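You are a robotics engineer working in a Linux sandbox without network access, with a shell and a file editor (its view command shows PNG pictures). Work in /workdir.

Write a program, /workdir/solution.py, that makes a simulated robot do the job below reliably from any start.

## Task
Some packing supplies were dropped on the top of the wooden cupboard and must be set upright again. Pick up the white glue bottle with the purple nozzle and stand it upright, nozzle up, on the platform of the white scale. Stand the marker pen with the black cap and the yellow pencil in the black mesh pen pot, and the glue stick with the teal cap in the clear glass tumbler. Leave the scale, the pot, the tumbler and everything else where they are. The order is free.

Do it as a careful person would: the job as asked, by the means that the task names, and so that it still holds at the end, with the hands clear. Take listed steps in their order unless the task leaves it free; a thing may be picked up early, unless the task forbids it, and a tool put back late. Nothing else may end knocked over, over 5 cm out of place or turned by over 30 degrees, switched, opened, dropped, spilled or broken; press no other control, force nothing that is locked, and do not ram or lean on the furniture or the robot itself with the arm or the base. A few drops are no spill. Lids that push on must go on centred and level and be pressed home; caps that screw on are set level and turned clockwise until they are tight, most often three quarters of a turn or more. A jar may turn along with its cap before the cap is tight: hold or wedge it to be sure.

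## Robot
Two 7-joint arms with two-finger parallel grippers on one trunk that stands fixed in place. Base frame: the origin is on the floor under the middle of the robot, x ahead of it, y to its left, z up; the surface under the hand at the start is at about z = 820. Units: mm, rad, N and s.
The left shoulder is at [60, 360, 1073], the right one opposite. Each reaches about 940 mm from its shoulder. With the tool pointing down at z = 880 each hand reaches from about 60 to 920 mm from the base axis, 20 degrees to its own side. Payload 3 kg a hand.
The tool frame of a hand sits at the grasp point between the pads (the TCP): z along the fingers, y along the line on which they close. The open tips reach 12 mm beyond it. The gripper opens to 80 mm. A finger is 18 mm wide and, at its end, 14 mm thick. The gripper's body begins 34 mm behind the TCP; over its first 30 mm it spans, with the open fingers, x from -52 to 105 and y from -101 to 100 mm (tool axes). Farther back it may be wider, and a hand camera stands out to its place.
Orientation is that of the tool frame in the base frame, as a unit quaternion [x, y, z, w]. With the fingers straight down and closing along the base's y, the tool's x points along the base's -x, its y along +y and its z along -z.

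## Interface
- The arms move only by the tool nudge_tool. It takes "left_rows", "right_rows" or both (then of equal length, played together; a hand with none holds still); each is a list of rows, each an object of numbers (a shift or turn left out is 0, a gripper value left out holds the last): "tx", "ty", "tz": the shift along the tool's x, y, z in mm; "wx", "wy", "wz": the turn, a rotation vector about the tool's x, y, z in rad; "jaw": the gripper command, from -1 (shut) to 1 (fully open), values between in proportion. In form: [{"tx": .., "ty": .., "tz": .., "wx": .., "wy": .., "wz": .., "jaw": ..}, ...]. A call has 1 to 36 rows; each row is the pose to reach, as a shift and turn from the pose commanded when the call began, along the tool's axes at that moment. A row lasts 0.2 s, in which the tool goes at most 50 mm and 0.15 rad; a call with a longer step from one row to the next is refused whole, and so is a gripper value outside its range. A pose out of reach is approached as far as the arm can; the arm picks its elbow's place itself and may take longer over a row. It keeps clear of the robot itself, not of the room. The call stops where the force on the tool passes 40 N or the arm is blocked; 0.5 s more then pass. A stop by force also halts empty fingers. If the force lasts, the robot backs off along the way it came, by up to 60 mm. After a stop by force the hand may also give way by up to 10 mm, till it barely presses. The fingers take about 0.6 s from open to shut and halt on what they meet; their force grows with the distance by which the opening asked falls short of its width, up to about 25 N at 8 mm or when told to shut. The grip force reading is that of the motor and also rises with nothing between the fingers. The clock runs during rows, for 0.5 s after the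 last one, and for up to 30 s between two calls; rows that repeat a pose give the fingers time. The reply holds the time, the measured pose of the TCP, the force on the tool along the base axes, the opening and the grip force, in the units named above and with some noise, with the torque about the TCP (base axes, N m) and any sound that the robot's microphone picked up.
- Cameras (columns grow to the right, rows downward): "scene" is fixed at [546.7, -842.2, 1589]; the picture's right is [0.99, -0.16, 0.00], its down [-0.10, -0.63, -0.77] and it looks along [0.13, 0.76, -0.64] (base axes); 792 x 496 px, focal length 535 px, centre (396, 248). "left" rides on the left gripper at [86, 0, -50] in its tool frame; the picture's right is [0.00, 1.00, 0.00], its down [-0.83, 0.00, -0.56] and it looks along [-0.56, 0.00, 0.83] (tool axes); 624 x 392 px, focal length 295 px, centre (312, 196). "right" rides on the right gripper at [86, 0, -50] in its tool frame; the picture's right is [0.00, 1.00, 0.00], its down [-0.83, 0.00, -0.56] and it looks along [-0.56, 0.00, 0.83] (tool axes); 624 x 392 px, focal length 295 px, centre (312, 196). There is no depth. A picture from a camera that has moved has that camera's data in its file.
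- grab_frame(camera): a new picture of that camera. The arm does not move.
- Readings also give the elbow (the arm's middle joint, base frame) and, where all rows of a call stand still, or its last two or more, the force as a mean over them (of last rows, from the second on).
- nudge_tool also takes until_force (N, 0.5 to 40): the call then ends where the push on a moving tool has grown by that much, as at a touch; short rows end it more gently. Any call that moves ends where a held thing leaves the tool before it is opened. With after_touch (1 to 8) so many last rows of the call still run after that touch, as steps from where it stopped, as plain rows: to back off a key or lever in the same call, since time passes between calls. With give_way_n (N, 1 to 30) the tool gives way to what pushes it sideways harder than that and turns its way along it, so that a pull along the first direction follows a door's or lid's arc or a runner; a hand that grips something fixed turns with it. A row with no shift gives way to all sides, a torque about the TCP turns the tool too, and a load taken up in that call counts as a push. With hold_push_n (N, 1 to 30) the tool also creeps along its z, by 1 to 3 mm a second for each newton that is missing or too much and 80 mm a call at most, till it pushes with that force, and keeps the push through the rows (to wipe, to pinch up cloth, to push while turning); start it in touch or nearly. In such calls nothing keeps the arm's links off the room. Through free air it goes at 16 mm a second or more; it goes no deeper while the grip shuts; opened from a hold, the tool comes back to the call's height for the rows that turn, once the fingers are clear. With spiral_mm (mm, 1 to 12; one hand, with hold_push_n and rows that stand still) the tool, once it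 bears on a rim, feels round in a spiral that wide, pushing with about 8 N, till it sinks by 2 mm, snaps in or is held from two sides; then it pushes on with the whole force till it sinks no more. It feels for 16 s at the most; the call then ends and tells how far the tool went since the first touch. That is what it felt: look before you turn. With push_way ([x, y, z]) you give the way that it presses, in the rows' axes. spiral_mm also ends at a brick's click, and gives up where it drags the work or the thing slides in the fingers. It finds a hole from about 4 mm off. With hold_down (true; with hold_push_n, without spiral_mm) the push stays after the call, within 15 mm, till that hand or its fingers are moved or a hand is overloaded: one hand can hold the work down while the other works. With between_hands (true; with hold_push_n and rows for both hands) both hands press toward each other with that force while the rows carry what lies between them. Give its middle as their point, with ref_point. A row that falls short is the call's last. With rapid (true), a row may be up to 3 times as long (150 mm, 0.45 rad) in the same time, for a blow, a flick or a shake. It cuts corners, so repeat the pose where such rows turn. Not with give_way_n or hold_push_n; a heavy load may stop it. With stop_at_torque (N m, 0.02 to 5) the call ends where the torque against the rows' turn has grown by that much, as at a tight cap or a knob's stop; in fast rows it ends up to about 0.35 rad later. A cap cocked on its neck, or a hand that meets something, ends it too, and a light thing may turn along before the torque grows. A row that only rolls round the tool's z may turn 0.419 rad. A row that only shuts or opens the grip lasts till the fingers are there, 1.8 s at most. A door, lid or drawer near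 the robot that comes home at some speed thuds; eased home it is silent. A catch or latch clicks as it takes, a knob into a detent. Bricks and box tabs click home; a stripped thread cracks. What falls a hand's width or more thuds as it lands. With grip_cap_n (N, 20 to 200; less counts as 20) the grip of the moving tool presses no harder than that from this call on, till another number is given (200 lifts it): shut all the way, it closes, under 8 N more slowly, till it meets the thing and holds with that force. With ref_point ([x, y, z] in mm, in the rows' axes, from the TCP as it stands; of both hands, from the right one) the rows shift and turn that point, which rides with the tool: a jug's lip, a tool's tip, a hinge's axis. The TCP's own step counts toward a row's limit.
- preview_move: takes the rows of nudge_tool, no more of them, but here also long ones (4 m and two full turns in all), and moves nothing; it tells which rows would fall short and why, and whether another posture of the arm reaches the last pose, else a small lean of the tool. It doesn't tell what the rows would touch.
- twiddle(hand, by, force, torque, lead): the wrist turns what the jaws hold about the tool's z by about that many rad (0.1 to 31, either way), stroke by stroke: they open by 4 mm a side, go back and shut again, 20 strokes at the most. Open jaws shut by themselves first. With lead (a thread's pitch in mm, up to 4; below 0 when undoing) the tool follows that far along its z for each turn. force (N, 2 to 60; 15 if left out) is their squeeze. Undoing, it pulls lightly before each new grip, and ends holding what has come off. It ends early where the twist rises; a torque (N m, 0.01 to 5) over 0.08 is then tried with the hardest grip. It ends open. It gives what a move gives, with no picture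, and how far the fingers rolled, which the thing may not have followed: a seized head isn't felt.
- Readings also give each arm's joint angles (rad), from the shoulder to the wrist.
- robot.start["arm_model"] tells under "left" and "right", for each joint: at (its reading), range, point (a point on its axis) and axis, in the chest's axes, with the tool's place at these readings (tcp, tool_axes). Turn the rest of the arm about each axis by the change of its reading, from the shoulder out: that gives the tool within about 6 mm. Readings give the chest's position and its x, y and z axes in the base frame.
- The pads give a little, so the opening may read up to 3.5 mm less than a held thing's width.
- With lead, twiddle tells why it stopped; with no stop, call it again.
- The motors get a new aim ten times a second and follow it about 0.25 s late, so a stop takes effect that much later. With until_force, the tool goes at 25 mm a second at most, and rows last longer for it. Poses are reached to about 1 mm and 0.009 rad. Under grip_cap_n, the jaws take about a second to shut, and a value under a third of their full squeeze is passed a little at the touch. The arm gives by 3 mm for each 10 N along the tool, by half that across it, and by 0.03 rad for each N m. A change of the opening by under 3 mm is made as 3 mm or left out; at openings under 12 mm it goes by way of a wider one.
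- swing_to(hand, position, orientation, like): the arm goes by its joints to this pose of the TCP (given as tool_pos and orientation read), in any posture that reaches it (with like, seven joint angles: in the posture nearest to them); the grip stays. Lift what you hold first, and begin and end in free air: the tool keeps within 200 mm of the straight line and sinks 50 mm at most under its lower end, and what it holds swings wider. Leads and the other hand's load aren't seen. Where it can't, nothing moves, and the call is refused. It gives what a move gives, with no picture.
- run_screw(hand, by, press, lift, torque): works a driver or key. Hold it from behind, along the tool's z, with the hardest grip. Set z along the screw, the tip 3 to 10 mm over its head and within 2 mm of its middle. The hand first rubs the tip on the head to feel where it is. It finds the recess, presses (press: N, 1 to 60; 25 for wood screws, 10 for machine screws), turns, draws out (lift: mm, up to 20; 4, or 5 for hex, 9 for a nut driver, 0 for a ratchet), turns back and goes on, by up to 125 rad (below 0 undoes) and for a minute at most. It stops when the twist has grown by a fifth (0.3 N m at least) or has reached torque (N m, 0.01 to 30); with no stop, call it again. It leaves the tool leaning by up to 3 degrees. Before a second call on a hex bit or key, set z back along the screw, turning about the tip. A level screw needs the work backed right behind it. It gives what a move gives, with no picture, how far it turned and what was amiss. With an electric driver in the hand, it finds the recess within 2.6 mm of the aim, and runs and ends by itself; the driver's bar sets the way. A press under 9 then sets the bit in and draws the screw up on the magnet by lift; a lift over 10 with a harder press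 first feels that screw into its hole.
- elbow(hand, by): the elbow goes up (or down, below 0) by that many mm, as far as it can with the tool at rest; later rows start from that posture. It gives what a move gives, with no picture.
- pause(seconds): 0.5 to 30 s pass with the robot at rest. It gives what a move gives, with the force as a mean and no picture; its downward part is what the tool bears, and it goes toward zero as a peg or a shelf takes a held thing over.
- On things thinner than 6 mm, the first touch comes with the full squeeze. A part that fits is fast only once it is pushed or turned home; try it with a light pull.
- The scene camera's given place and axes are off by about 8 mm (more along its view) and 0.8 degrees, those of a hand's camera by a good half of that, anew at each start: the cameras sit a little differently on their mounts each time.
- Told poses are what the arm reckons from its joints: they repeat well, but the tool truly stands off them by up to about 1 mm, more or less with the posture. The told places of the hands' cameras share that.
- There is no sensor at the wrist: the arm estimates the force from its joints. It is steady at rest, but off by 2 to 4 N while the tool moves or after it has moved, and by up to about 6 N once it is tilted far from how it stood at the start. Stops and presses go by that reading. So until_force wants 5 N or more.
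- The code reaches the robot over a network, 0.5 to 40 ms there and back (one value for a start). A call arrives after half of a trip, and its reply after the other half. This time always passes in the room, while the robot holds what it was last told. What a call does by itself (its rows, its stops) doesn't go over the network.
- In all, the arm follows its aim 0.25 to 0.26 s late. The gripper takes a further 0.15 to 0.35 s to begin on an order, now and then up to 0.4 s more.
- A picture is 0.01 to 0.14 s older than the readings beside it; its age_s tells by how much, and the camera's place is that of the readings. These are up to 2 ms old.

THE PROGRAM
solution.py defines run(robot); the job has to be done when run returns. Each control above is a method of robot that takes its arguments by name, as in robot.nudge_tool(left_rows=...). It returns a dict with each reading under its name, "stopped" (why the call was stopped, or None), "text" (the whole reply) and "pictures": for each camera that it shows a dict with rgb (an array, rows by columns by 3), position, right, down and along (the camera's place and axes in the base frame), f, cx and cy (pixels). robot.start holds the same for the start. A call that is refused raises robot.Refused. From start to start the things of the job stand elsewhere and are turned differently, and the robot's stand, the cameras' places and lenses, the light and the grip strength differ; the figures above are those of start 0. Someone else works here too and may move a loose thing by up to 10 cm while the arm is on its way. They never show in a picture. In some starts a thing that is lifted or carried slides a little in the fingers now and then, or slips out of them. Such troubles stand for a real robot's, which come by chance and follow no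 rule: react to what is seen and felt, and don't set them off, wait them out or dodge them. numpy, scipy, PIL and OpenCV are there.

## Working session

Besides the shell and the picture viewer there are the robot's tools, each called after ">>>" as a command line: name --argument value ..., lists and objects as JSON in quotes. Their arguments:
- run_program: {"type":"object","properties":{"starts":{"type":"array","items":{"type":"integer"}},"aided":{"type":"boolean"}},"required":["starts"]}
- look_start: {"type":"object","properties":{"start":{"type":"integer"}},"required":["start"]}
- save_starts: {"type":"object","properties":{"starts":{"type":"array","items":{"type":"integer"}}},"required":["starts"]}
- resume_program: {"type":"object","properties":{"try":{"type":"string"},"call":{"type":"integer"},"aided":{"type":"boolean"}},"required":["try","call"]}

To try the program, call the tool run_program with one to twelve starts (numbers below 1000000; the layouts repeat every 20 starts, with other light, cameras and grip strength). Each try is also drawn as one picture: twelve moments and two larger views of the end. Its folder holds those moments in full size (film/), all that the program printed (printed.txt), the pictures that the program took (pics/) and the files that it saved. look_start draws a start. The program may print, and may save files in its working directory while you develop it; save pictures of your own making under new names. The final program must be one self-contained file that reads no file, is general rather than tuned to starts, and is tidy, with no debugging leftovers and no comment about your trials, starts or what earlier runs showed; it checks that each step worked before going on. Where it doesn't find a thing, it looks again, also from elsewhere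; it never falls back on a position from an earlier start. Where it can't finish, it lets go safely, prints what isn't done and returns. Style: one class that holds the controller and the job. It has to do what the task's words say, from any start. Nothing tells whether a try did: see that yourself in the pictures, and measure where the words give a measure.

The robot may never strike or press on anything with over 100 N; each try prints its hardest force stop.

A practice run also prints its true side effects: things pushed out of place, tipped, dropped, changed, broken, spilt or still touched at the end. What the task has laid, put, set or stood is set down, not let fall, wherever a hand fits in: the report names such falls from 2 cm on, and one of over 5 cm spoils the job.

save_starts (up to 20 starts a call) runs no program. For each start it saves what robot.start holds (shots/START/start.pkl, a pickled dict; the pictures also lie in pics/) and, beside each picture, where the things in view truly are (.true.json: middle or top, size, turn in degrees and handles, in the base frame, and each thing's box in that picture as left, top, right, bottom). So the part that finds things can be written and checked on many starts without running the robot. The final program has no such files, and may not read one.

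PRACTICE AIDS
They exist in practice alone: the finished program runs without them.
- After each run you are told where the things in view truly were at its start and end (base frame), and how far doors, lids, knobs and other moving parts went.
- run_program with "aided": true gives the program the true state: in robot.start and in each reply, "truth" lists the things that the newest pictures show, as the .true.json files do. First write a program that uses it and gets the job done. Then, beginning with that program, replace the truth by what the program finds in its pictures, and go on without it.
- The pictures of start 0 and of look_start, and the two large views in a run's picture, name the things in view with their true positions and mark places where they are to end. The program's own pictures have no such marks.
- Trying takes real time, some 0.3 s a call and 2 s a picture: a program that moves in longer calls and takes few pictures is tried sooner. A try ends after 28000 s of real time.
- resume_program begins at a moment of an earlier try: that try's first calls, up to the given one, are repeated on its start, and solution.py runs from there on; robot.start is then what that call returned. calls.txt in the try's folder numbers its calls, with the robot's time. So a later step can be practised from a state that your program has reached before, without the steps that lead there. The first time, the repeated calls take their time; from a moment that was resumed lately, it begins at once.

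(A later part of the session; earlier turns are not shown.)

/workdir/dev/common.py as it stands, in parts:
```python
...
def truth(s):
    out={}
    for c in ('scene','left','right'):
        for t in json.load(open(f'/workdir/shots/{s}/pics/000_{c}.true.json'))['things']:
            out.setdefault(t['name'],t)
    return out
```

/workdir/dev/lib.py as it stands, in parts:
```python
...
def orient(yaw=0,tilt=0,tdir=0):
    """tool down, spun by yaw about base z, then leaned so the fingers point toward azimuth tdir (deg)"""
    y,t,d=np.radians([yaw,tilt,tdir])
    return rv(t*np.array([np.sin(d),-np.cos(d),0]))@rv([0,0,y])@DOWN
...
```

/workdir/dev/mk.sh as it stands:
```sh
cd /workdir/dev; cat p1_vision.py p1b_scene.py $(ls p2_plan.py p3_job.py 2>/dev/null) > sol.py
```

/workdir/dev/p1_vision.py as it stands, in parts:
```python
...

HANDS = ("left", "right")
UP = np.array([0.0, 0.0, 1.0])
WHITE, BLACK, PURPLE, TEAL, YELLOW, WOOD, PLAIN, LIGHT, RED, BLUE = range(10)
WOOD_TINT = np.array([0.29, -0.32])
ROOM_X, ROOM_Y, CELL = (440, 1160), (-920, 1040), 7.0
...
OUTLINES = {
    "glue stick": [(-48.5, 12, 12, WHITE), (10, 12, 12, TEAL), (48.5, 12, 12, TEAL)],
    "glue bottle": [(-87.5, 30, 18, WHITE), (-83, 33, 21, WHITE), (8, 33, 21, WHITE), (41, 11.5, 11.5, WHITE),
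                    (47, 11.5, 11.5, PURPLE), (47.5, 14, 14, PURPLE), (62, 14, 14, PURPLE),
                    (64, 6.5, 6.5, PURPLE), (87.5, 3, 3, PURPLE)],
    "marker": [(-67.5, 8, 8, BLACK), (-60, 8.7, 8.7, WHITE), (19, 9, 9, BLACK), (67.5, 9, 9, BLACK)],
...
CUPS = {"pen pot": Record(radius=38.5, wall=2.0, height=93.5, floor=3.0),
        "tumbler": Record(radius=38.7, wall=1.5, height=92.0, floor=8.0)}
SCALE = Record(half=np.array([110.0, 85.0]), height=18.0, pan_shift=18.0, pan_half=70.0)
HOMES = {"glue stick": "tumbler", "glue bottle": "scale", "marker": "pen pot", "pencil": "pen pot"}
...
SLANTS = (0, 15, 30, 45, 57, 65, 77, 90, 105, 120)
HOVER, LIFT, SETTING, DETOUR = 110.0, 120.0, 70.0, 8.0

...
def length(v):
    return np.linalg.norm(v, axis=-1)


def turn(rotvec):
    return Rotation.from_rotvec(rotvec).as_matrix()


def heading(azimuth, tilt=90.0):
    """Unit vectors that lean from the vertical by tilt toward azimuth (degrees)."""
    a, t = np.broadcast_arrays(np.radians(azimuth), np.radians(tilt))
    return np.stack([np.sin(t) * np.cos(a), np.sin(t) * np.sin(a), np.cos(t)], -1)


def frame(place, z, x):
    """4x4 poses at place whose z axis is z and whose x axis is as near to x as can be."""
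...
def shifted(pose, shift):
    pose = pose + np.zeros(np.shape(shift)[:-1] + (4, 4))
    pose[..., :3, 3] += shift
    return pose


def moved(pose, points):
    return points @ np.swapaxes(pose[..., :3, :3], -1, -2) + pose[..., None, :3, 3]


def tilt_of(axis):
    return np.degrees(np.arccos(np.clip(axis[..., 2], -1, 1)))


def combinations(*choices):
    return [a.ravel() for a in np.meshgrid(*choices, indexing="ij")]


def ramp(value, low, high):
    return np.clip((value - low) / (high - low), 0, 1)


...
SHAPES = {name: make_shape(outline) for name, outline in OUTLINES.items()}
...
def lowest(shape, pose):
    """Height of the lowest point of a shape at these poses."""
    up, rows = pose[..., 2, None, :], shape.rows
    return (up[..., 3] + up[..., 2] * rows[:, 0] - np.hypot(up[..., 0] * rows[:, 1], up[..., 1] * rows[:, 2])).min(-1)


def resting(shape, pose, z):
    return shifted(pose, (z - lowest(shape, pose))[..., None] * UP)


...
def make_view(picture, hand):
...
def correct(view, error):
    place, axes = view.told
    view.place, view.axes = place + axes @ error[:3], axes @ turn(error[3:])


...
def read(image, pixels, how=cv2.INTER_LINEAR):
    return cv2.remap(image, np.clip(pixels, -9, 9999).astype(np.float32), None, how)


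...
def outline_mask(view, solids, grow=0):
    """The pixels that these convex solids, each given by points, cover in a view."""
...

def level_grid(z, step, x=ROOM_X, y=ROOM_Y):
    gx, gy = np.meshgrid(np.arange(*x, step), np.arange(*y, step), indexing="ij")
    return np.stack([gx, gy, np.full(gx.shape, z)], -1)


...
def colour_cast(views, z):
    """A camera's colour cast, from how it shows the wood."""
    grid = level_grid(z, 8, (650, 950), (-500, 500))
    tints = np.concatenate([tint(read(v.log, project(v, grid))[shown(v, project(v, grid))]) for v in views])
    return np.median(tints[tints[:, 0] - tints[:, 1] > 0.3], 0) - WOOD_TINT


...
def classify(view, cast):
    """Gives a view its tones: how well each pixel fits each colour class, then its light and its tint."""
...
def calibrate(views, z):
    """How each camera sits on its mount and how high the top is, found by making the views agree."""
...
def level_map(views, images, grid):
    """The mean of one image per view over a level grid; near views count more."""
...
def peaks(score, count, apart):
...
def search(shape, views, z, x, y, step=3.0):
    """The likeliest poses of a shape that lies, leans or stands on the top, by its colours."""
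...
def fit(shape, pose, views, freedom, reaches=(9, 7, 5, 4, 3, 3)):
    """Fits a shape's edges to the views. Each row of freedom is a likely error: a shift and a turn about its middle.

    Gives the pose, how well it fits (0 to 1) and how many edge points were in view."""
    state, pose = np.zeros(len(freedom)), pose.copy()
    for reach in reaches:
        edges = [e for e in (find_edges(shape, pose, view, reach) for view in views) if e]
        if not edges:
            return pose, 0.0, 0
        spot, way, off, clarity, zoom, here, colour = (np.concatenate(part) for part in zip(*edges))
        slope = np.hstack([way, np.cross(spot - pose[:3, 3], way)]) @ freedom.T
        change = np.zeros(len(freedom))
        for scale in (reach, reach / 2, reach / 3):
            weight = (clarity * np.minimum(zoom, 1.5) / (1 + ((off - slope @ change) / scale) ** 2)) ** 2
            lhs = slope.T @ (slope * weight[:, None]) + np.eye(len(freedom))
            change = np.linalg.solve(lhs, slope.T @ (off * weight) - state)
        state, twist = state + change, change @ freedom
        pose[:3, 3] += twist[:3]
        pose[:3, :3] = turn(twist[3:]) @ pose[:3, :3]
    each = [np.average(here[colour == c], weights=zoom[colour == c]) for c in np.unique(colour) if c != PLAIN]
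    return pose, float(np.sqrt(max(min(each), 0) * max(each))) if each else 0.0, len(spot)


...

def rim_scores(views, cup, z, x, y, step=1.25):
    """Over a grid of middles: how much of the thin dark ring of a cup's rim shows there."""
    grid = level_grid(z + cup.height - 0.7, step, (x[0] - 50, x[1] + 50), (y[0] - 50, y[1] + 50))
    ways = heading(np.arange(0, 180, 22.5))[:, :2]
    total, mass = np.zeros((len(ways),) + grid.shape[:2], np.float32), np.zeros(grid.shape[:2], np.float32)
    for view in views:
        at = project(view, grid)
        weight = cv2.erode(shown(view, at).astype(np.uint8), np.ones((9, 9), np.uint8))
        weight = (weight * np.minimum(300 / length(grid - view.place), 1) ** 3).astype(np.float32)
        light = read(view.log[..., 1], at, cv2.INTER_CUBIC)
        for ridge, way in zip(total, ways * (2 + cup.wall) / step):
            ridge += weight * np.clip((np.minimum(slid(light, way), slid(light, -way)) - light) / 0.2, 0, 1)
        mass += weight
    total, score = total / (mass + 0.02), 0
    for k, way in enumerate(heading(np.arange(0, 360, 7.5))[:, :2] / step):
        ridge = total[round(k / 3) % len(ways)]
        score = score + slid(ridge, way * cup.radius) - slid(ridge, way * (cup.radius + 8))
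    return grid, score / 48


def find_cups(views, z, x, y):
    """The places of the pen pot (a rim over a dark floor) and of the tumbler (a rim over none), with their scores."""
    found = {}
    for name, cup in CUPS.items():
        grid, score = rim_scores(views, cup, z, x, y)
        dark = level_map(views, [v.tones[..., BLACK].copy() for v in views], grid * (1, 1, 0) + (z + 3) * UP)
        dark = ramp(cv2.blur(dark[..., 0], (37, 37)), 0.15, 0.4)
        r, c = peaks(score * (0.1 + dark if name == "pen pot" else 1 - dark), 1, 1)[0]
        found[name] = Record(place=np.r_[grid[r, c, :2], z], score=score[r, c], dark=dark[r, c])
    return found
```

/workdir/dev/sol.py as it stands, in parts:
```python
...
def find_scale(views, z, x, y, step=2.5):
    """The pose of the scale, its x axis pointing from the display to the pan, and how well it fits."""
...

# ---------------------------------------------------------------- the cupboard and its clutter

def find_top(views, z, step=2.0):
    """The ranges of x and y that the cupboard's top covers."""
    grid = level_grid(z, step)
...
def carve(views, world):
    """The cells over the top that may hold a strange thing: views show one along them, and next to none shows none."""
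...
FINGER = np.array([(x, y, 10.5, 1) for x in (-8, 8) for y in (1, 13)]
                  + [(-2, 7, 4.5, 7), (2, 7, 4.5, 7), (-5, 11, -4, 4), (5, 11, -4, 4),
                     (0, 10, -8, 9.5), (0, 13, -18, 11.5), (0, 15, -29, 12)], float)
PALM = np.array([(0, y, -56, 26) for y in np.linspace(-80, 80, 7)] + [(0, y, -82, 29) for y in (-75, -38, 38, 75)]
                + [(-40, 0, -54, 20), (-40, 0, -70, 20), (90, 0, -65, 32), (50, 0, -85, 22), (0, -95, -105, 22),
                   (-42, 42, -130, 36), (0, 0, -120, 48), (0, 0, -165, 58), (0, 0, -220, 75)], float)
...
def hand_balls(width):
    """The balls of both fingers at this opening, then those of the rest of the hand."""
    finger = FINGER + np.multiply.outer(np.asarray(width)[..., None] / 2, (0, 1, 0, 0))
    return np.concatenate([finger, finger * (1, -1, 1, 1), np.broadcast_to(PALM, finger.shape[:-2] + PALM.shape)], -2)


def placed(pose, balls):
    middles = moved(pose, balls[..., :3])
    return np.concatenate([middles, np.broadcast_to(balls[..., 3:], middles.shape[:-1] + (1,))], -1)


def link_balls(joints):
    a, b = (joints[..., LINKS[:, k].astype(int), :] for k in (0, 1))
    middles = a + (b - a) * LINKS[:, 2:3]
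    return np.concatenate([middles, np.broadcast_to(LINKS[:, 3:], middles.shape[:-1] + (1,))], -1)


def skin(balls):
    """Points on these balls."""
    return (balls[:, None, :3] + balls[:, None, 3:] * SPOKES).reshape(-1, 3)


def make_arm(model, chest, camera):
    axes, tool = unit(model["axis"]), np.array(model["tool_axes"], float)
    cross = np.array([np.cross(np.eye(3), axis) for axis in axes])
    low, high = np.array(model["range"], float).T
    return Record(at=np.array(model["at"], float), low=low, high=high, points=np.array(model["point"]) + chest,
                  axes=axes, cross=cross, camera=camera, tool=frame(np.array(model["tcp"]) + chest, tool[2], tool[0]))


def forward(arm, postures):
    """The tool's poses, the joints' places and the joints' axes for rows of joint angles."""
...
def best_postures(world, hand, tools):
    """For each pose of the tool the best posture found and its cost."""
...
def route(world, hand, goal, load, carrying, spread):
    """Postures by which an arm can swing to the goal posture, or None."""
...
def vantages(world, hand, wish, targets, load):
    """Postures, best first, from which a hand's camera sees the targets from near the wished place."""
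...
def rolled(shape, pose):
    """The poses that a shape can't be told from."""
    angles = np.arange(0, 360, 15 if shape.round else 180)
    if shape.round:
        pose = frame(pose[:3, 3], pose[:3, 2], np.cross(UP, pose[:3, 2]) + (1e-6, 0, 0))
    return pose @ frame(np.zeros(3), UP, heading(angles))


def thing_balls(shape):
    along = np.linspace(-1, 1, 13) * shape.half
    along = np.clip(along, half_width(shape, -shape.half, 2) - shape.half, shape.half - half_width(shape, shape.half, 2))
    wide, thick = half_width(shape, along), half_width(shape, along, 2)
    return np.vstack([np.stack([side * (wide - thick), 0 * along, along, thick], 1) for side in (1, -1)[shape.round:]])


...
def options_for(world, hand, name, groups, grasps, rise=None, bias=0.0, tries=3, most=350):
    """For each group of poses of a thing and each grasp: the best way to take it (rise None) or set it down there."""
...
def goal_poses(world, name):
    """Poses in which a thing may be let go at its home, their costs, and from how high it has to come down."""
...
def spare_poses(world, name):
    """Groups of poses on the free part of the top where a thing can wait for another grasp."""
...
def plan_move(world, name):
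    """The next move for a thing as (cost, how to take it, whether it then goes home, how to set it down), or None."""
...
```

```bash
cd /workdir/dev; python - <<'EOF'
s=open('p1_vision.py').read()
a=s.index('    each = [np.average(here'); b=s.index('def rim_scores')
s=s[:a]+'''    each = [np.average(here[colour == c], weights=zoom[colour == c]) if (colour == c).sum() > 3 else 0.35
            for c in np.unique(shape.colours) if c != PLAIN]
    return pose, float(np.sqrt(max(min(each), 0) * max(each))) * min(len(spot) / 30, 1)


def loose(shift=10.0, angle=0.2):
    return np.diag([shift] * 3 + [angle] * 3)


def settle(shape, pose, views, z):
    """Fits a shape that may lie or stand flat at height z, or be in any other pose."""
    pose, quality = fit(shape, pose, views, loose())
    tilt = tilt_of(pose[:3, 2])
    if min(tilt, abs(tilt - 90), 180 - tilt) < 13 and abs(lowest(shape, pose) - z) < 15:
        lying = 45 < tilt < 135
        axis = pose[:3, 2] * ((1, 1, 0) if lying else UP)
        flat = frame(pose[:3, 3], axis, np.cross(UP, axis) if lying else pose[:3, 0] + 1e-6)
        again = fit(shape, resting(shape, flat, z), views, loose()[[0, 1, 5]], (8, 5, 4, 3, 3))
        if again[1] > quality - 0.06:
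            return again
    return pose, quality


'''+s[b:]
s=s.replace("            return pose, 0.0, 0\n","            return pose, 0.0\n").replace('''    Gives the pose, how well it fits (0 to 1) and how many edge points were in view."""''','''    Gives the pose and how well it fits (0 to 1)."""''')
a=s.index('def find_cups')
s=s[:a]+'''def find_cup(name, views, z, x, y, poses):
    """The pose of the pen pot (a rim over a dark floor) or of the tumbler (a rim over none), and how well it fits."""
    grid, score = rim_scores(views, CUPS[name], z, x, y)
    dark = level_map(views, [v.tones[..., BLACK].copy() for v in views], grid * (1, 1, 0) + (z + 3) * UP)
    dark = ramp(cv2.blur(dark[..., 0], (37, 37)), 0.25, 0.55)
    merit = score * (0.2 + dark if name == "pen pot" else 1.2 - dark)
    for cup in CUPS.keys() & poses.keys():
        far = length(grid[..., :2] - poses[cup][:2, 3])
        merit *= np.where(far < 8, 1.6, 1) if cup == name else far > 60
    r, c = peaks(merit, 1, 1)[0]
    return frame(np.r_[grid[r, c, :2], z], UP, (1, 0, 0)), score[r, c]
'''
s=s.replace('''def level_grid(''','''def hiding(view, solids):
    return Record(**{**vars(view), "clear": view.clear * ~outline_mask(view, solids, 4)})


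def level_grid(''')
s=s.replace('''HOVER, LIFT''','''SURE = {"pen pot": 0.25, "tumbler": 0.18, "scale": 0.45, **dict.fromkeys(OUTLINES, 0.6)}

# First looks of the left hand, mirrored for the right, from above the front edge: place, turn, tilt, way of the tilt.
SURVEY = [((580, 170, 1130), 0, 0, 0), ((570, 250, 1130), -45, 0, 0), ((570, 400, 1130), 0, 0, 0),
          ((570, 600, 1130), -35, 0, 0), ((570, 560, 1150), 0, 30, 0), ((570, 200, 1150), 30, 30, 30)]
PARKING = np.array([480.0, 470.0, 1170.0])
HOVER, LIFT''')
s=s.replace('HANDS = ("left", "right")\n','HANDS = ("left", "right")\nOTHER = {"left": "right", "right": "left"}\nSIDE = {"left": 1, "right": -1}\n')
s=s.replace('''def moved(pose, points):''','''def pointing(place, spin=0.0, tilt=0.0, way=0.0):
    """The pose of a tool that points down, spun about the vertical, then tilted toward a way (degrees)."""
    axes = turn(np.radians(tilt) * heading(way - 90)) @ heading([spin + 180, spin], [90, 180]).T
    return frame(np.array(place, float), axes[:, 1], axes[:, 0])


def moved(pose, points):''')
open('p1_vision.py','w').write(s)
s=open('p1b_scene.py').read()
s=s.replace('''

# ---------------------------------------------------------------- the cupboard and its clutter
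''','''

def floor_under(world, pose):
    """The height of what a thing in this pose would rest on."""
    for name, base in world.poses.items():
        off = (pose[:3, 3] - base[:3, 3]) @ base[:3, :2]
        if name in CUPS and length(off) < CUPS[name].radius and pose[2, 3] < world.z + CUPS[name].height:
            return world.z + CUPS[name].floor
        if name == "scale" and (np.abs(off) < SCALE.half).all():
            return world.z + SCALE.height
    return world.z


def find(world, name, views, x, y):
    """The likeliest pose of a thing within these ranges, and how well it fits."""
    if name == "scale":
        return find_scale(views, world.z, x, y)
    if name in CUPS:
        return find_cup(name, views, world.z, x, y, world.poses)
    shape, wide = SHAPES[name], SHAPES[name].half + 10
    guesses = search(shape, views, world.z, (x[0] - wide, x[1] + wide), (y[0] - wide, y[1] + wide))
    if name == "pencil":
        guesses += [guess @ np.diag([1, -1, -1, 1]) for guess in guesses[:3]]
    fits = [settle(shape, guess, views, floor_under(world, guess)) for guess in guesses]
    if name in world.poses:
        pose, quality = settle(shape, world.poses[name], views, floor_under(world, world.poses[name]))
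        fits.append((pose, quality + 0.03))
    return max(fits, key=lambda fitted: fitted[1])


def solid(name, pose):
    """Points whose hull covers a thing."""
    if name in SHAPES:
        return moved(pose, SHAPES[name].points[:, ::2].reshape(-1, 3))
    if name in CUPS:
        ring = heading(np.arange(0, 360, 15)) * (CUPS[name].radius + 2)
        return moved(pose, np.vstack([ring, ring + (CUPS[name].height + 4) * UP]))
    return moved(pose, np.stack(combinations((-1, 1), (-1, 1), (0, 1)), -1) * np.r_[SCALE.half, SCALE.height])


def is_home(world, name):
    if not {name, HOMES[name]} <= world.poses.keys():
        return False
    pose, home = world.poses[name], world.poses[HOMES[name]]
    tilt, low = tilt_of(pose[:3, 2]), lowest(SHAPES[name], pose) - world.z
    if HOMES[name] in CUPS:
        foot = pose[:3, 3] - np.sign(pose[2, 2]) * SHAPES[name].half * pose[:3, 2]
        return length((foot - home[:3, 3])[:2]) < CUPS[HOMES[name]].radius + 6 and min(tilt, 180 - tilt) < 50 and low < 35
    off = (pose[:3, 3] - home[:3, 3]) @ home[:3, :2] - (SCALE.pan_shift, 0)
    return tilt < 10 and np.abs(off).max() < SCALE.pan_half - 33 and abs(low - SCALE.height) < 12


# ---------------------------------------------------------------- the cupboard and its clutter
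''')
open('p1b_scene.py','w').write(s)
s=open('p1_vision.py').read()
s=s.replace('''heading([spin + 180, spin], [90, 180]).T''','''heading([spin + 180, spin], [90, 180]).T''')
open('p1_vision.py','w').write(s)
EOF
cat > p3_job.py <<'EOF'


# ---------------------------------------------------------------- the controller and the job

class Job:
    """Drives the robot through the job. A step that fails raises RuntimeError, and its thing is tried anew."""

    def __init__(self, robot):
        self.robot, self.readings = robot, dict(robot.start)
        arms = {}
        for hand in HANDS:
            view = make_view(robot.start["pictures"][hand], hand)
            camera = np.linalg.inv(self.tool(hand)) @ frame(view.place, view.axes[:, 2], view.axes[:, 0])
            arms[hand] = make_arm(robot.start["arm_model"][hand], np.array(robot.start["chest position"]), camera)
        self.world = Record(arms=arms, postures={hand: self.posture(hand) for hand in HANDS}, z=820.0, poses={}, other=None)
        self.mounts, self.casts, self.scans = dict.fromkeys(HANDS, np.zeros(6)), {}, []
        self.held, self.parked = None, set()

    # Readings and motion

    def call(self, control, **arguments):
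        """Works a control and takes over its readings; gives why it was stopped, if it was."""
        try:
            reply = getattr(self.robot, control)(**arguments)
        except self.robot.Refused as refusal:
            raise RuntimeError(f"{control} was refused: {refusal}") from refusal
        self.readings.update(reply)
        self.world.postures = {hand: self.posture(hand) for hand in HANDS}
        if self.held and self.width(self.held.hand) < 0.4 * self.held.grasp.width:
            name, self.held = self.held.name, None
            self.world.poses.pop(name, None)
            raise RuntimeError(f"the {name} slipped out of the fingers")
        return reply["stopped"]

    def tool(self, hand):
        axes = Rotation.from_quat(self.readings[f"{hand}_orientation"]).as_matrix()
        return frame(np.array(self.readings[f"{hand}_tool_pos"], float), axes[:, 2], axes[:, 0])

    def posture(self, hand):
        return np.array(self.readings[f"{hand}_joint angles"], float)

    def width(self, hand):
        return self.readings[f"{hand}_width"]

    def holds(self, hand):
        return self.held is not None and self.held.hand == hand

    def held_pose(self):
        return self.tool(self.held.hand) @ np.linalg.inv(self.held.grasp.pose)

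    def load(self, hand):
        """The balls of a hand and of what it holds, in its tool frame."""
        balls = hand_balls(self.width(hand))
        if self.holds(hand):
            balls = np.vstack([balls, placed(np.linalg.inv(self.held.grasp.pose), thing_balls(SHAPES[self.held.name]))])
        return balls

    def body(self, hand, load):
        joints = forward(self.world.arms[hand], self.posture(hand)[None])[1][0]
        return np.vstack([placed(self.tool(hand), load), link_balls(joints)])

    def world_for(self, hand):
        """The world with the other arm in it."""
        return Record(**{**vars(self.world), "other": self.body(OTHER[hand], self.load(OTHER[hand]))})

    def glide(self, ways, pace=40.0, **guard):
        """Takes tools along straight lines through the poses given for each hand, at pace mm a row."""
        stops = {}
        for hand, poses in ways.items():
            steps = np.linalg.inv(self.tool(hand)) @ np.reshape(poses, (-1, 4, 4))
            stops[hand] = np.vstack([np.zeros(6), np.c_[steps[:, :3, 3], Rotation.from_matrix(steps[:, :3, :3]).as_rotvec()]])
        legs = np.abs(np.diff(list(stops.values()), axis=1))
        counts = np.ceil(np.maximum(length(legs[..., :3]) / pace, length(legs[..., 3:]) / 0.12).max(0) + 1e-6).astype(int)
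        rows = {f"{hand}_rows": [dict(zip(("tx", "ty", "tz", "wx", "wy", "wz"), row.tolist()))
                                 for a, b, count in zip(way, way[1:], counts) for row in np.linspace(a, b, count + 1)[1:]]
                for hand, way in stops.items()}
        self.parked -= ways.keys()
        return self.call("nudge_tool", **rows, **guard)

    def move(self, hand, poses, pace=40.0, **guard):
        """Glides one tool through free air and checks that it got there."""
        stopped = self.glide({hand: poses}, pace, **guard)
        if stopped or length(self.tool(hand)[:3, 3] - np.reshape(poses, (-1, 4, 4))[-1, :3, 3]) > 5:
            raise RuntimeError(f"the {hand} hand did not get there: {stopped or 'out of reach'}")

    def set_jaws(self, hand, opening):
        self.call("nudge_tool", **{f"{hand}_rows": [{"jaw": float(opening / 40 - 1)}] * 3})

    def swing(self, hand, goal):
        """Takes an arm to a posture by a way that keeps clear of everything; tells whether there was one."""
        world, arm = self.world_for(hand), self.world.arms[hand]
        for spread in (0.45, 0.8):
            hops = route(world, hand, goal, self.load(hand), self.holds(hand), spread)
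            if hops:
                break
        else:
            return False
        self.parked.discard(hand)
        for posture, pose in zip(hops, forward(arm, np.array(hops))[0]):
            stopped = self.call("swing_to", hand=hand, position=pose[:3, 3].tolist(), like=posture.tolist(),
                                orientation=Rotation.from_matrix(pose[:3, :3]).as_quat().tolist())
            if stopped:
                raise RuntimeError(f"the {hand} arm was stopped: {stopped}")
        return True

    def park(self, hand):
        if hand not in self.parked:
            poses = np.array([pointing(PARKING * (1, SIDE[hand], 1), spin) for spin in range(0, 360, 45)])
            postures, cost = best_postures(self.world_for(hand), hand, poses)
            cost += length(postures - self.posture(hand))
            if not any(self.swing(hand, postures[k]) for k in np.argsort(cost)[:3] if np.isfinite(cost[k])):
                raise RuntimeError(f"the {hand} arm found no way out")
            self.parked.add(hand)

    def enter(self, hand, pose, posture):
        """Takes a tool to the pose from which a stroke begins."""
        step = np.linalg.inv(self.tool(hand)) @ pose
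        if length(step[:3, 3]) < 25 and np.trace(step[:3, :3]) > 2.9 and np.abs(posture - self.posture(hand)).max() < 0.6:
            self.move(hand, pose)
            return True
        self.park(OTHER[hand])
        if not self.swing(hand, posture):
            raise RuntimeError(f"the {hand} arm found no way there")
        return False

    # Looking

    def snap(self, *hands):
        """Views from these hands' cameras, with the robot's own body marked."""
        self.call("pause", seconds=0.5)
        views, fingers = [], len(FINGER)
        for hand in hands:
            view = make_view(self.robot.grab_frame(camera=hand)["pictures"][hand], hand)
            own, other = (self.body(h, hand_balls(self.width(h))) for h in (hand, OTHER[hand]))
            parts = [balls[k:k + fingers] for balls in (own, other) for k in (0, fingers)]
            view.robot = [skin(balls) for balls in parts + list(other[2 * fingers:, None])]
            correct(view, self.mounts[hand])
            view.clear = (~outline_mask(view, view.robot, 8 if self.casts else 25)).astype(np.uint8)
            if self.casts:
                classify(view, self.casts[hand])
            views.append(view)
        return views

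    def aim(self, hand, wish, targets):
        """Brings a hand's camera to see the targets from near the wished place; tells whether it could."""
        postures = vantages(self.world_for(hand), hand, np.array(wish, float), np.reshape(targets, (-1, 3)), self.load(hand))
        return any(self.swing(hand, posture) for posture in postures)

    def look(self, wish, targets):
        """Views of the targets from near the wished place, by the hand of that side."""
        hand = "left" if wish[1] > 0 else "right"
        hand = OTHER[hand] if self.holds(hand) else hand
        if not self.held and abs(self.tool(OTHER[hand])[1, 3] - wish[1]) < 450:
            self.park(OTHER[hand])
        return self.snap(hand) if self.aim(hand, wish, targets) else []

    def scan(self):
        """Views of the whole top from above."""
        (_, back), (right, left), z, views = self.world.x, self.world.y, self.world.z, []
        for y, ahead in ((right + 450, 0), (right + 150, 0), (right + 750, 0), (left - 550, 300), (left - 400, 0)):
            views += self.look((back - 190, y, z + 380), (back - 190, y + ahead, z + 0.4 * ahead))
        return views

    def learn_room(self):
        """Calibrates the cameras on the views taken so far and finds the top's height and edges."""
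        self.mounts, self.world.z = calibrate(self.scans, self.world.z)
        for view in self.scans:
            view.clear = (~outline_mask(view, view.robot, 8)).astype(np.uint8)
        self.casts = {h: colour_cast([v for v in self.scans if v.hand == h], self.world.z) for h in HANDS}
        for view in self.scans:
            classify(view, self.casts[view.hand])
        self.world.x, self.world.y = find_top(self.scans, self.world.z)

    def learn_clutter(self, views):
        """Marks the known things in new views and works out what else stands on the top."""
        for view in views:
            view.known = outline_mask(view, [solid(*thing) for thing in self.world.poses.items()], 3).astype(np.uint8)
        self.world.clutter = ndimage.distance_transform_edt(~carve(self.scans, self.world), CELL).astype(np.float32)

    def survey(self):
        for place, *angles in SURVEY:
            self.glide({h: pointing(np.multiply(place, (1, SIDE[h], 1)), *np.multiply(angles, (SIDE[h], 1, SIDE[h])))
                        for h in HANDS})
            self.scans += self.snap(*HANDS)
        self.learn_room()
        self.learn_clutter(self.scans)
        self.scans += self.scan()
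        self.learn_room()
        for name in SURE:
            self.locate(name, self.scans)
        self.learn_clutter(self.scans)

    def locate(self, name, views, near=None):
        """Finds a thing in views, near a place or anywhere on the top; tells whether it did."""
        x, y = (self.world.x, self.world.y) if near is None else np.add.outer(near[:2], (-115, 115))
        if self.held:
            views = [hiding(view, [solid(self.held.name, self.held_pose())]) for view in views]
        pose, quality = find(self.world, name, views, x, y) if views else (None, 0)
        if quality > SURE[name]:
            self.world.poses[name] = pose
        return quality > SURE[name]

    def relocate(self, name, views=()):
        """Finds a thing anew: in these views, else from two sides of where it was, else over the whole top."""
        if name in self.world.poses:
            near, views = self.world.poses[name][:3, 3], list(views)
            if self.locate(name, views, near):
                return
            for offset in ((-60, -40, 300), (-170, 110, 260)):
                views += self.look(near + offset, near)
                if self.locate(name, views, near):
                    return
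            del self.world.poses[name]
        if not self.locate(name, self.scan()):
            raise RuntimeError(f"the {name} is not to be seen")

    def check_grip(self, views):
        """Finds how the held thing sits in the fingers."""
        shape, tool, pose = SHAPES[self.held.name], self.tool(self.held.hand), self.held_pose()
        (x, y, z), arm = tool[:3, :3].T, pose[:3, 3] - tool[:3, 3]
        freedom = np.array([np.r_[6 * x, 0, 0, 0], np.r_[0.7 * y, 0, 0, 0], np.r_[6 * z, 0, 0, 0]]
                           + [np.r_[np.cross(way, arm), way] for way in (0.02 * x, 0.15 * y, 0.02 * z, 0.1 * pose[:3, 2])])
        fits = [fit(shape, pose, views, freedom)]
        if fits[0][1] < 0.75:
            for slide, angle in zip(*combinations((-14, 0, 14), np.radians((-40, -25, -12, 0, 12, 25, 40)))):
                guess = tool @ frame(np.zeros(3), heading(0, np.degrees(angle)), (1, 0, 0)) @ np.linalg.inv(tool) @ pose
                pose_there, quality = fit(shape, shifted(guess, slide * guess[:3, 2]), views, freedom)
                fits.append((pose_there, quality - 0.06))
        pose, quality = max(fits, key=lambda fitted: fitted[1])
        if quality > 0.5:
            self.held.grasp = Record(pose=np.linalg.inv(pose) @ tool, width=self.held.grasp.width, cost=0.0)
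        return quality > 0.5

    # Taking and setting down

    def take(self, name, option):
        """Picks a thing up; tells whether it was where the plan had it."""
        hand, shape = option.hand, SHAPES[name]
        self.set_jaws(hand, 80)
        self.enter(hand, shifted(option.tool, option.empty[1]), option.entry)
        for back in (HOVER, 40):
            if back < HOVER:
                self.set_jaws(hand, option.opening)
                self.move(hand, shifted(option.tool, -back * option.tool[:3, 2]), 25)
            before = self.world.poses[name]
            found = self.locate(name, self.snap(hand), before[:3, 3])
            fresh = options_for(self.world, hand, name, rolled(shape, self.world.poses[name])[None], [option.grasp],
                                bias=0.05 * length((rolled(shape, self.world.poses[name]) @ option.grasp.pose
                                                    - option.tool)[:, :3, :3].reshape(-1, 9)) * 200).get((0, 0))
            if not found or not fresh or length(moved(fresh.tool, PALM[:, :3]) - moved(option.tool, PALM[:, :3])).max() > 30:
                self.move(hand, shifted(option.tool, option.empty[1]))
                if not found:
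                    self.relocate(name)
                return False
            option = fresh
        self.move(hand, shifted(option.tool, -28 * option.tool[:3, 2]))
        if name == "pencil":
            self.move(hand, shifted(option.tool, 4 * UP), 5, until_force=8)
            if self.glide({hand: shifted(option.tool, -3 * UP)}, 0.5, until_force=5):
                self.glide({hand: shifted(self.tool(hand), 1.5 * UP)})
        else:
            self.move(hand, option.tool, 5, until_force=8)
        self.set_jaws(hand, 0)
        if not -6 < self.width(hand) - option.grasp.width < 4 or self.width(hand) < 2:
            self.set_jaws(hand, option.opening)
            self.move(hand, shifted(option.tool, option.empty), 25)
            self.relocate(name)
            return False
        del self.world.poses[name]
        self.held = Record(hand=hand, name=name, grasp=option.grasp)
        self.move(hand, shifted(option.tool, option.loaded), 15)
        self.check_grip(self.snap(hand))
        return True

    def plan_put(self, home, pose):
        """How to set the held thing down: in that pose if it can be, else otherwise at home, else on a free spot."""
        hand, name, grasp = self.held.hand, self.held.name, self.held.grasp
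        poses, bias, rise = goal_poses(self.world, name) if home else (rolled(SHAPES[name], pose), 0.0, SETTING)
        bias = bias + np.minimum(length(poses[:, :3, 3] - pose[:3, 3]) / 10 + 5 * length(poses[:, :3, 0] - pose[:3, 0]), 4)
        options = options_for(self.world, hand, name, poses[None], [grasp], rise, bias, tries=40)
        if not options:
            home, options = False, options_for(self.world, hand, name, spare_poses(self.world, name), [grasp], SETTING)
        if not options:
            raise RuntimeError(f"there is no way to set the {name} down")
        return home, min(options.values(), key=lambda option: option.cost)

    def put(self, home, pose):
        """Sets the held thing down, at its home or on a free spot, while the other hand watches."""
        hand, name, watcher = self.held.hand, self.held.name, OTHER[self.held.hand]
        for attempt in range(6):
            home, option = self.plan_put(home, pose)
            pose, place = option.thing, option.thing[:3, 3]
            if self.enter(hand, shifted(option.tool, option.loaded[1]), option.entry) and attempt:
                break
            lifted = shifted(pose, option.loaded[1])
            targets = np.vstack([place, moved(lifted, np.outer((-0.9, 0), SHAPES[name].half * UP))])
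            self.aim(watcher, place + (-170, 210 * SIDE[watcher], 230), targets)
            views = self.snap(hand, watcher)
            self.check_grip(views)
            if home:
                before = self.world.poses[HOMES[name]][:3, 3]
                self.relocate(HOMES[name], views)
                pose = shifted(pose, self.world.poses[HOMES[name]][:3, 3] - before)
        else:
            raise RuntimeError(f"the place for the {name} keeps changing")
        self.move(hand, shifted(option.tool, 7 * UP), 5, until_force=9)
        standing = tilt_of(pose[:3, 2]) < 5
        self.glide({hand: shifted(option.tool, (-5 if standing else -0.5) * UP)}, 0.8, until_force=5)
        self.world.poses[name], self.held = pose, None
        self.set_jaws(hand, option.opening)
        self.move(hand, shifted(option.tool, option.empty), 15)
        self.relocate(name, self.snap(hand, watcher))

    # The job

    def back_off(self):
        """After a failed step: sets down what is held and takes the hands up."""
        for hand in HANDS:
            if self.tool(hand)[2, 3] < self.world.z + 170:
                if not self.holds(hand):
                    self.set_jaws(hand, min(self.width(hand) + 12, 80))
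                way = UP if self.holds(hand) else -self.tool(hand)[:3, 2]
                self.glide({hand: shifted(self.tool(hand), 80 * way)}, 15)
        if self.held:
            self.put(False, resting(SHAPES[self.held.name], self.held_pose(), self.world.z))

    def deliver(self, name):
        """Brings a thing home, by as many moves as it takes."""
        for _ in range(8):
            try:
                for needed in (HOMES[name], name):
                    if needed not in self.world.poses:
                        self.relocate(needed)
                if is_home(self.world, name):
                    return
                plan = plan_move(self.world, name)
                if plan is None:
                    return
                _, take, home, put = plan
                if self.take(name, take):
                    self.put(home, put.thing)
            except RuntimeError as trouble:
                print(trouble)
                self.back_off()

    def run(self):
        self.survey()
        names = list(HOMES)
        if "glue bottle" in self.world.poses and tilt_of(self.world.poses["glue bottle"][:3, 2]) < 75:
            names.sort(key=lambda name: name != "glue bottle")
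        for name in names:
            self.deliver(name)
        for hand in HANDS:
            self.park(hand)
        for name in HOMES:
            if not is_home(self.world, name):
                print(f"Not done: the {name} is not in its place at the {HOMES[name]}.")


def run(robot):
    Job(robot).run()
EOF
cat > debug.py <<'EOF'
"""dev wrapper: logs steps (vs truth when aided) to log.txt, views to views.pkl"""
import time,pickle,traceback,numpy as np,sol as M
from scipy.spatial.transform import Rotation as Rot
np.set_printoptions(precision=1,suppress=True,linewidth=220)
NAMES={'glue stick':'glue stick','glue bottle':'craft glue bottle','marker':'marker pen','pencil':'pencil','scale':'kitchen scale','pen pot':'pen pot','tumbler':'tumbler'}
def d(o):
    g=o.grasp; return f"{o.hand[0]} s{g.pose[2,3]:.0f} phi{M.tilt_of(-g.pose[:3,2]):.0f} w{g.width:.0f}/{o.opening:.0f} [t{M.tilt_of(-o.tool[:3,2]):.0f} cam{'v' if o.tool[2,0]<-.05 else '^'} c{o.cost:.1f}] @{o.thing[:3,3]}"
class Spy:
    def __init__(s,robot,log):
        s.r=robot; s.start=robot.start; s.Refused=robot.Refused; s.log=log; s.n=0; s.truth={}; s.t=0; s.fresh=set(); s.pic=None
        s.note(robot.start)
    def note(s,r):
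        s.fresh=set()
        for t in r.get('truth') or []:
            o=s.truth.get(t['name']); s.truth[t['name']]=t; s.fresh.add(t['name'])
        s.t=r.get('t',s.t)
    def __getattr__(s,name):
        def f(**k):
            s.n+=1; r=getattr(s.r,name)(**k); s.note(r)
            if name=='grab_frame': s.pic=r['pictures'][k['camera']]
            h=k.get('hand') or ('left' if 'left_rows' in k else 'right')
            if r.get('stopped'): s.log(f"   stop[{name}] {r['stopped'][:70]} F{r[h+'_contact_force']} z{r[h+'_tool_pos'][2]}")
            for l in r['text'].split('\n'):
                if any(w in l for w in('short','sound','heard','out of reach','microphone')): s.log('   TEXT '+l[:160])
            if name=='swing_to':
                e=np.abs(np.array(r[h+'_joint angles'])-k['like']).max()
                if e>0.15: s.log(f'   swing posture off {e:.2f}')
            return r
        return f
def run(robot,body=None):
    f=open('log.txt','w'); t0=time.time(); store=open('views.pkl','wb'); count=[0]
    def log(x): f.write(f'{spy.n:3d} {spy.t:4.0f}s {x}\n'); f.flush()
    spy=Spy(robot,log); J=M.Job(spy); J.log=log; J.spy=spy
    def wrap(obj,name,after=None,before=None):
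        g=getattr(obj,name)
        def w(*a,**k):
            if before: before(*a,**k)
            t=time.time(); r=g(*a,**k)
            if after: after(r,time.time()-t,*a,**k)
            return r
        setattr(obj,name,w)
    def err(name,P):
        t=spy.truth.get(NAMES[name])
        if not t: return ''
        return f" err{P[:3,3][:3 if name in M.SHAPES else 2]-t['centre'][:3 if name in M.SHAPES else 2]} tt{t['tilt']}"
    def mv(r,dt,pic,hand):
        r.id=count[0]; count[0]+=1; r.pic=pic
    wrap(M,'make_view',mv)
    def sn(r,dt,*h):
        for v in r:
            pickle.dump(('view',v.id,dict(pic=v.pic,hand=v.hand,robot=v.robot,mount=J.mounts[v.hand],cast=J.casts.get(v.hand),truth=dict(spy.truth),n=spy.n)),store)
        store.flush()
    wrap(J,'snap',sn)
    def light(): return M.Record(**{k:(dict(v) if k in('poses','postures') else v) for k,v in vars(J.world).items() if k!='clutter'})
    def fd(r,dt,world,name,views,x,y):
        ids=[v.id for v in views]; P,q=r
        log(f" find {name} v{ids if len(ids)<5 else len(ids)} q{q:.2f} {P[:3,3]} t{M.tilt_of(P[:3,2]):.0f}{err(name,P)} ({dt:.1f}s)")
        pickle.dump(('find',spy.n,dict(world=light(),name=name,ids=ids,x=x,y=y,result=r,held=J.held and (J.held.name,J.held_pose()))),store)
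    wrap(M,'find',fd)
    pre={}
    def cg0(views): pre['p']=J.held_pose(); pickle.dump(('grip',spy.n,dict(held=J.held,tool=J.tool(J.held.hand),ids=[v.id for v in views])),store)
    def cg(r,dt,views):
        P=J.held_pose(); a=np.degrees(np.arccos(np.clip(P[:3,2]@pre['p'][:3,2],-1,1)))
        q=M.fit(M.SHAPES[J.held.name],P,views,M.loose(1e-3,1e-5),(3,))[1]
        log(f" grip v{[v.id for v in views]} ok={r} q{q:.2f} moved{(P-pre['p'])[:3,3]} {a:.1f}deg tilt{M.tilt_of(P[:3,2]):.0f}{err(J.held.name,P)} w{J.width(J.held.hand)} ({dt:.1f}s)")
    wrap(J,'check_grip',cg,cg0)
    def pm(r,dt,world,name):
        log(f"PLAN {name}: "+('NONE' if r is None else f"{d(r[1])} -> {'HOME' if r[2] else 'stage'} {d(r[3])}")+f' ({dt:.1f}s)')
        pickle.dump(('plan',spy.n,dict(world=light(),name=name)),store)
    wrap(M,'plan_move',pm)
    wrap(J,'plan_put',lambda r,dt,*a: log(f" put {'HOME' if r[0] else 'stage'} {d(r[1])} ({dt:.1f}s)"))
    def rt(r,dt,world,hand,goal,load,carrying,spread):
        if r is None or len(r)>2 or dt>1.5: log(f"  route {hand} {r and len(r)} ({dt:.1f}s)")
        if r is None: pickle.dump(('route',spy.n,dict(world=light(),other=world.other,args=(hand,goal,load,carrying,spread))),store)
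    wrap(M,'route',rt)
    wrap(J,'aim',lambda r,dt,hand,wish,t: None if r else log(f'  aim {hand} failed {np.array(wish)}'))
    wrap(J,'take',lambda r,dt,name,o: log(f' take -> {r} w{J.width(o.hand)} F{J.readings[o.hand+"_contact_force"]}'))
    wrap(J,'learn_room',lambda r,dt: log(f'room z{J.world.z:.1f} {np.array(J.world.x)} {np.array(J.world.y)} ({dt:.0f}s)'))
    def lc(r,dt,views): pickle.dump(('clutter',spy.n,dict(world=light(),held=np.packbits(J.world.clutter==0),shape=J.world.clutter.shape,cams={v.id:(v.place,v.axes) for v in J.scans},casts=J.casts)),store)
    wrap(J,'learn_clutter',lc)
    wrap(J,'back_off',None,lambda: log('BACK OFF '+traceback.format_exc().strip().split('\n')[-1][:150]))
    try: (body or M.Job.run)(J)
    except Exception: log(traceback.format_exc()); print('CRASH',traceback.format_exc()[-300:])
    log(f'end real {time.time()-t0:.0f}s'); store.close()
EOF
sh mk.sh; cat > ../solution.py <<'EOF'
import sys; sys.path.insert(0,'/workdir/dev')
from debug import run
EOF
python -c "
import sol as M, lib, numpy as np
print(np.abs(M.pointing((0,0,0),30,30,20)[:3,:3]-lib.orient(30,30,20)).max())"
```

```text
1.748268196877234e-12
```

>>> run_program --starts '[1]' --aided true

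```text
start 1: the program ran to its end; ended at 462 s after 295 calls; force stops 0; side effects: none; picture: runs/007_start1/film.png
truly, at the start (base frame, mm): craft glue bottle middle [744.0, -362.0, 841.0], turned -19.0 degrees; kitchen scale pan top [714.0, 250.0, 838.0], turned -90.0 degrees; glue stick middle [670.0, 480.0, 868.0], turned 87.0 degrees; tumbler middle [855.0, -294.0, 866.0], turned 74.0 degrees; pencil middle [717.0, -10.0, 824.0], turned 0.0 degrees; pen pot middle [693.0, -265.0, 869.0], turned -51.0 degrees; marker pen middle [573.0, 416.0, 829.0], turned 51.0 degrees; dispatch card middle [626.0, -140.0, 821.0], turned -85.0 degrees; kitchen scale tare button middle [610.0, 195.0, 839.0], slid to -0.0 (shut 0.0, open 2.0); kitchen scale middle [696.0, 250.0, 829.0], turned -90.0 degrees; dispatch card middle [616.0, 20.0, 821.0], turned -90.0 degrees
truly, at the end (base frame, mm): craft glue bottle middle [713.0, 256.0, 925.0], turned -20.0 degrees; kitchen scale pan top [714.0, 250.0, 838.0], turned -90.0 degrees; glue stick middle [856.0, -296.0, 880.0], turned -43.0 degrees; tumbler middle [855.0, -294.0, 866.0], turned 74.0 degrees; pencil middle [717.0, -10.0, 824.0], turned 0.0 degrees; pen pot middle [693.0, -265.0, 869.0], turned -51.0 degrees; marker pen middle [573.0, 416.0, 829.0], turned 51.0 degrees; kitchen scale middle [696.0, 250.0, 829.0], turned -90.0 degrees; tape dispenser middle [906.0, 430.0, 856.0], turned -90.0 degrees; desk fan speed dial middle [773.0, 713.0, 867.0], turned to 0.0 degrees (shut 0.0, open 120.0); desk fan middle [841.0, 731.0, 1019.0], turned -75.0 degrees; desk fan cord middle [957.0, 605.0, 851.0]; desk fan vanes middle [801.0, 720.0, 1085.0], turned to 0.0 degrees (shut 0.0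, open 180.0); sponge middle [920.0, 220.0, 836.0]; ball of twine middle [719.0, -524.0, 855.0], turned 0.0 degrees; desk fan plug middle [988.0, 540.0, 990.0], turned -90.0 degrees
truly, parts that move: kitchen scale tare button slides from 0 (shut) to 2 (open) mm: -0 at the start, -0 to -0 on the way, -0 at the end; desk fan vanes turns from 0 (shut) to 180 (open) degrees: 0 at the start, 0 to 0 on the way, 0 at the end; desk fan speed dial turns from 0 (shut) to 120 (open) degrees: 0 at the start, 0 to 0 on the way, 0 at the end; top packing cupboard drawer slides from 0 (shut) to 348 (open) mm: 0 at the start, 0 to 0 on the way, 0 at the end
the glue stick slipped out of the fingers
the glue stick is not to be seen
the glue stick slipped out of the fingers
the glue stick is not to be seen
the glue bottle slipped out of the fingers
CRASH v2.remap(image, np.clip(pixels, -9, 9999).astype(np.float32), None, how)
           ~~~~~~~~~^^^^^^^^^^^^^^^^^^^^^^^^^^^^^^^^^^^^^^^^^^^^^^^^^^^^^^^^^^^^^^^^
cv2.error: OpenCV(4.12.0) /io/opencv/modules/imgproc/src/imgwarp.cpp:1703: error: (-215:Assertion failed) !_map1.empty() in function 'remap'
```

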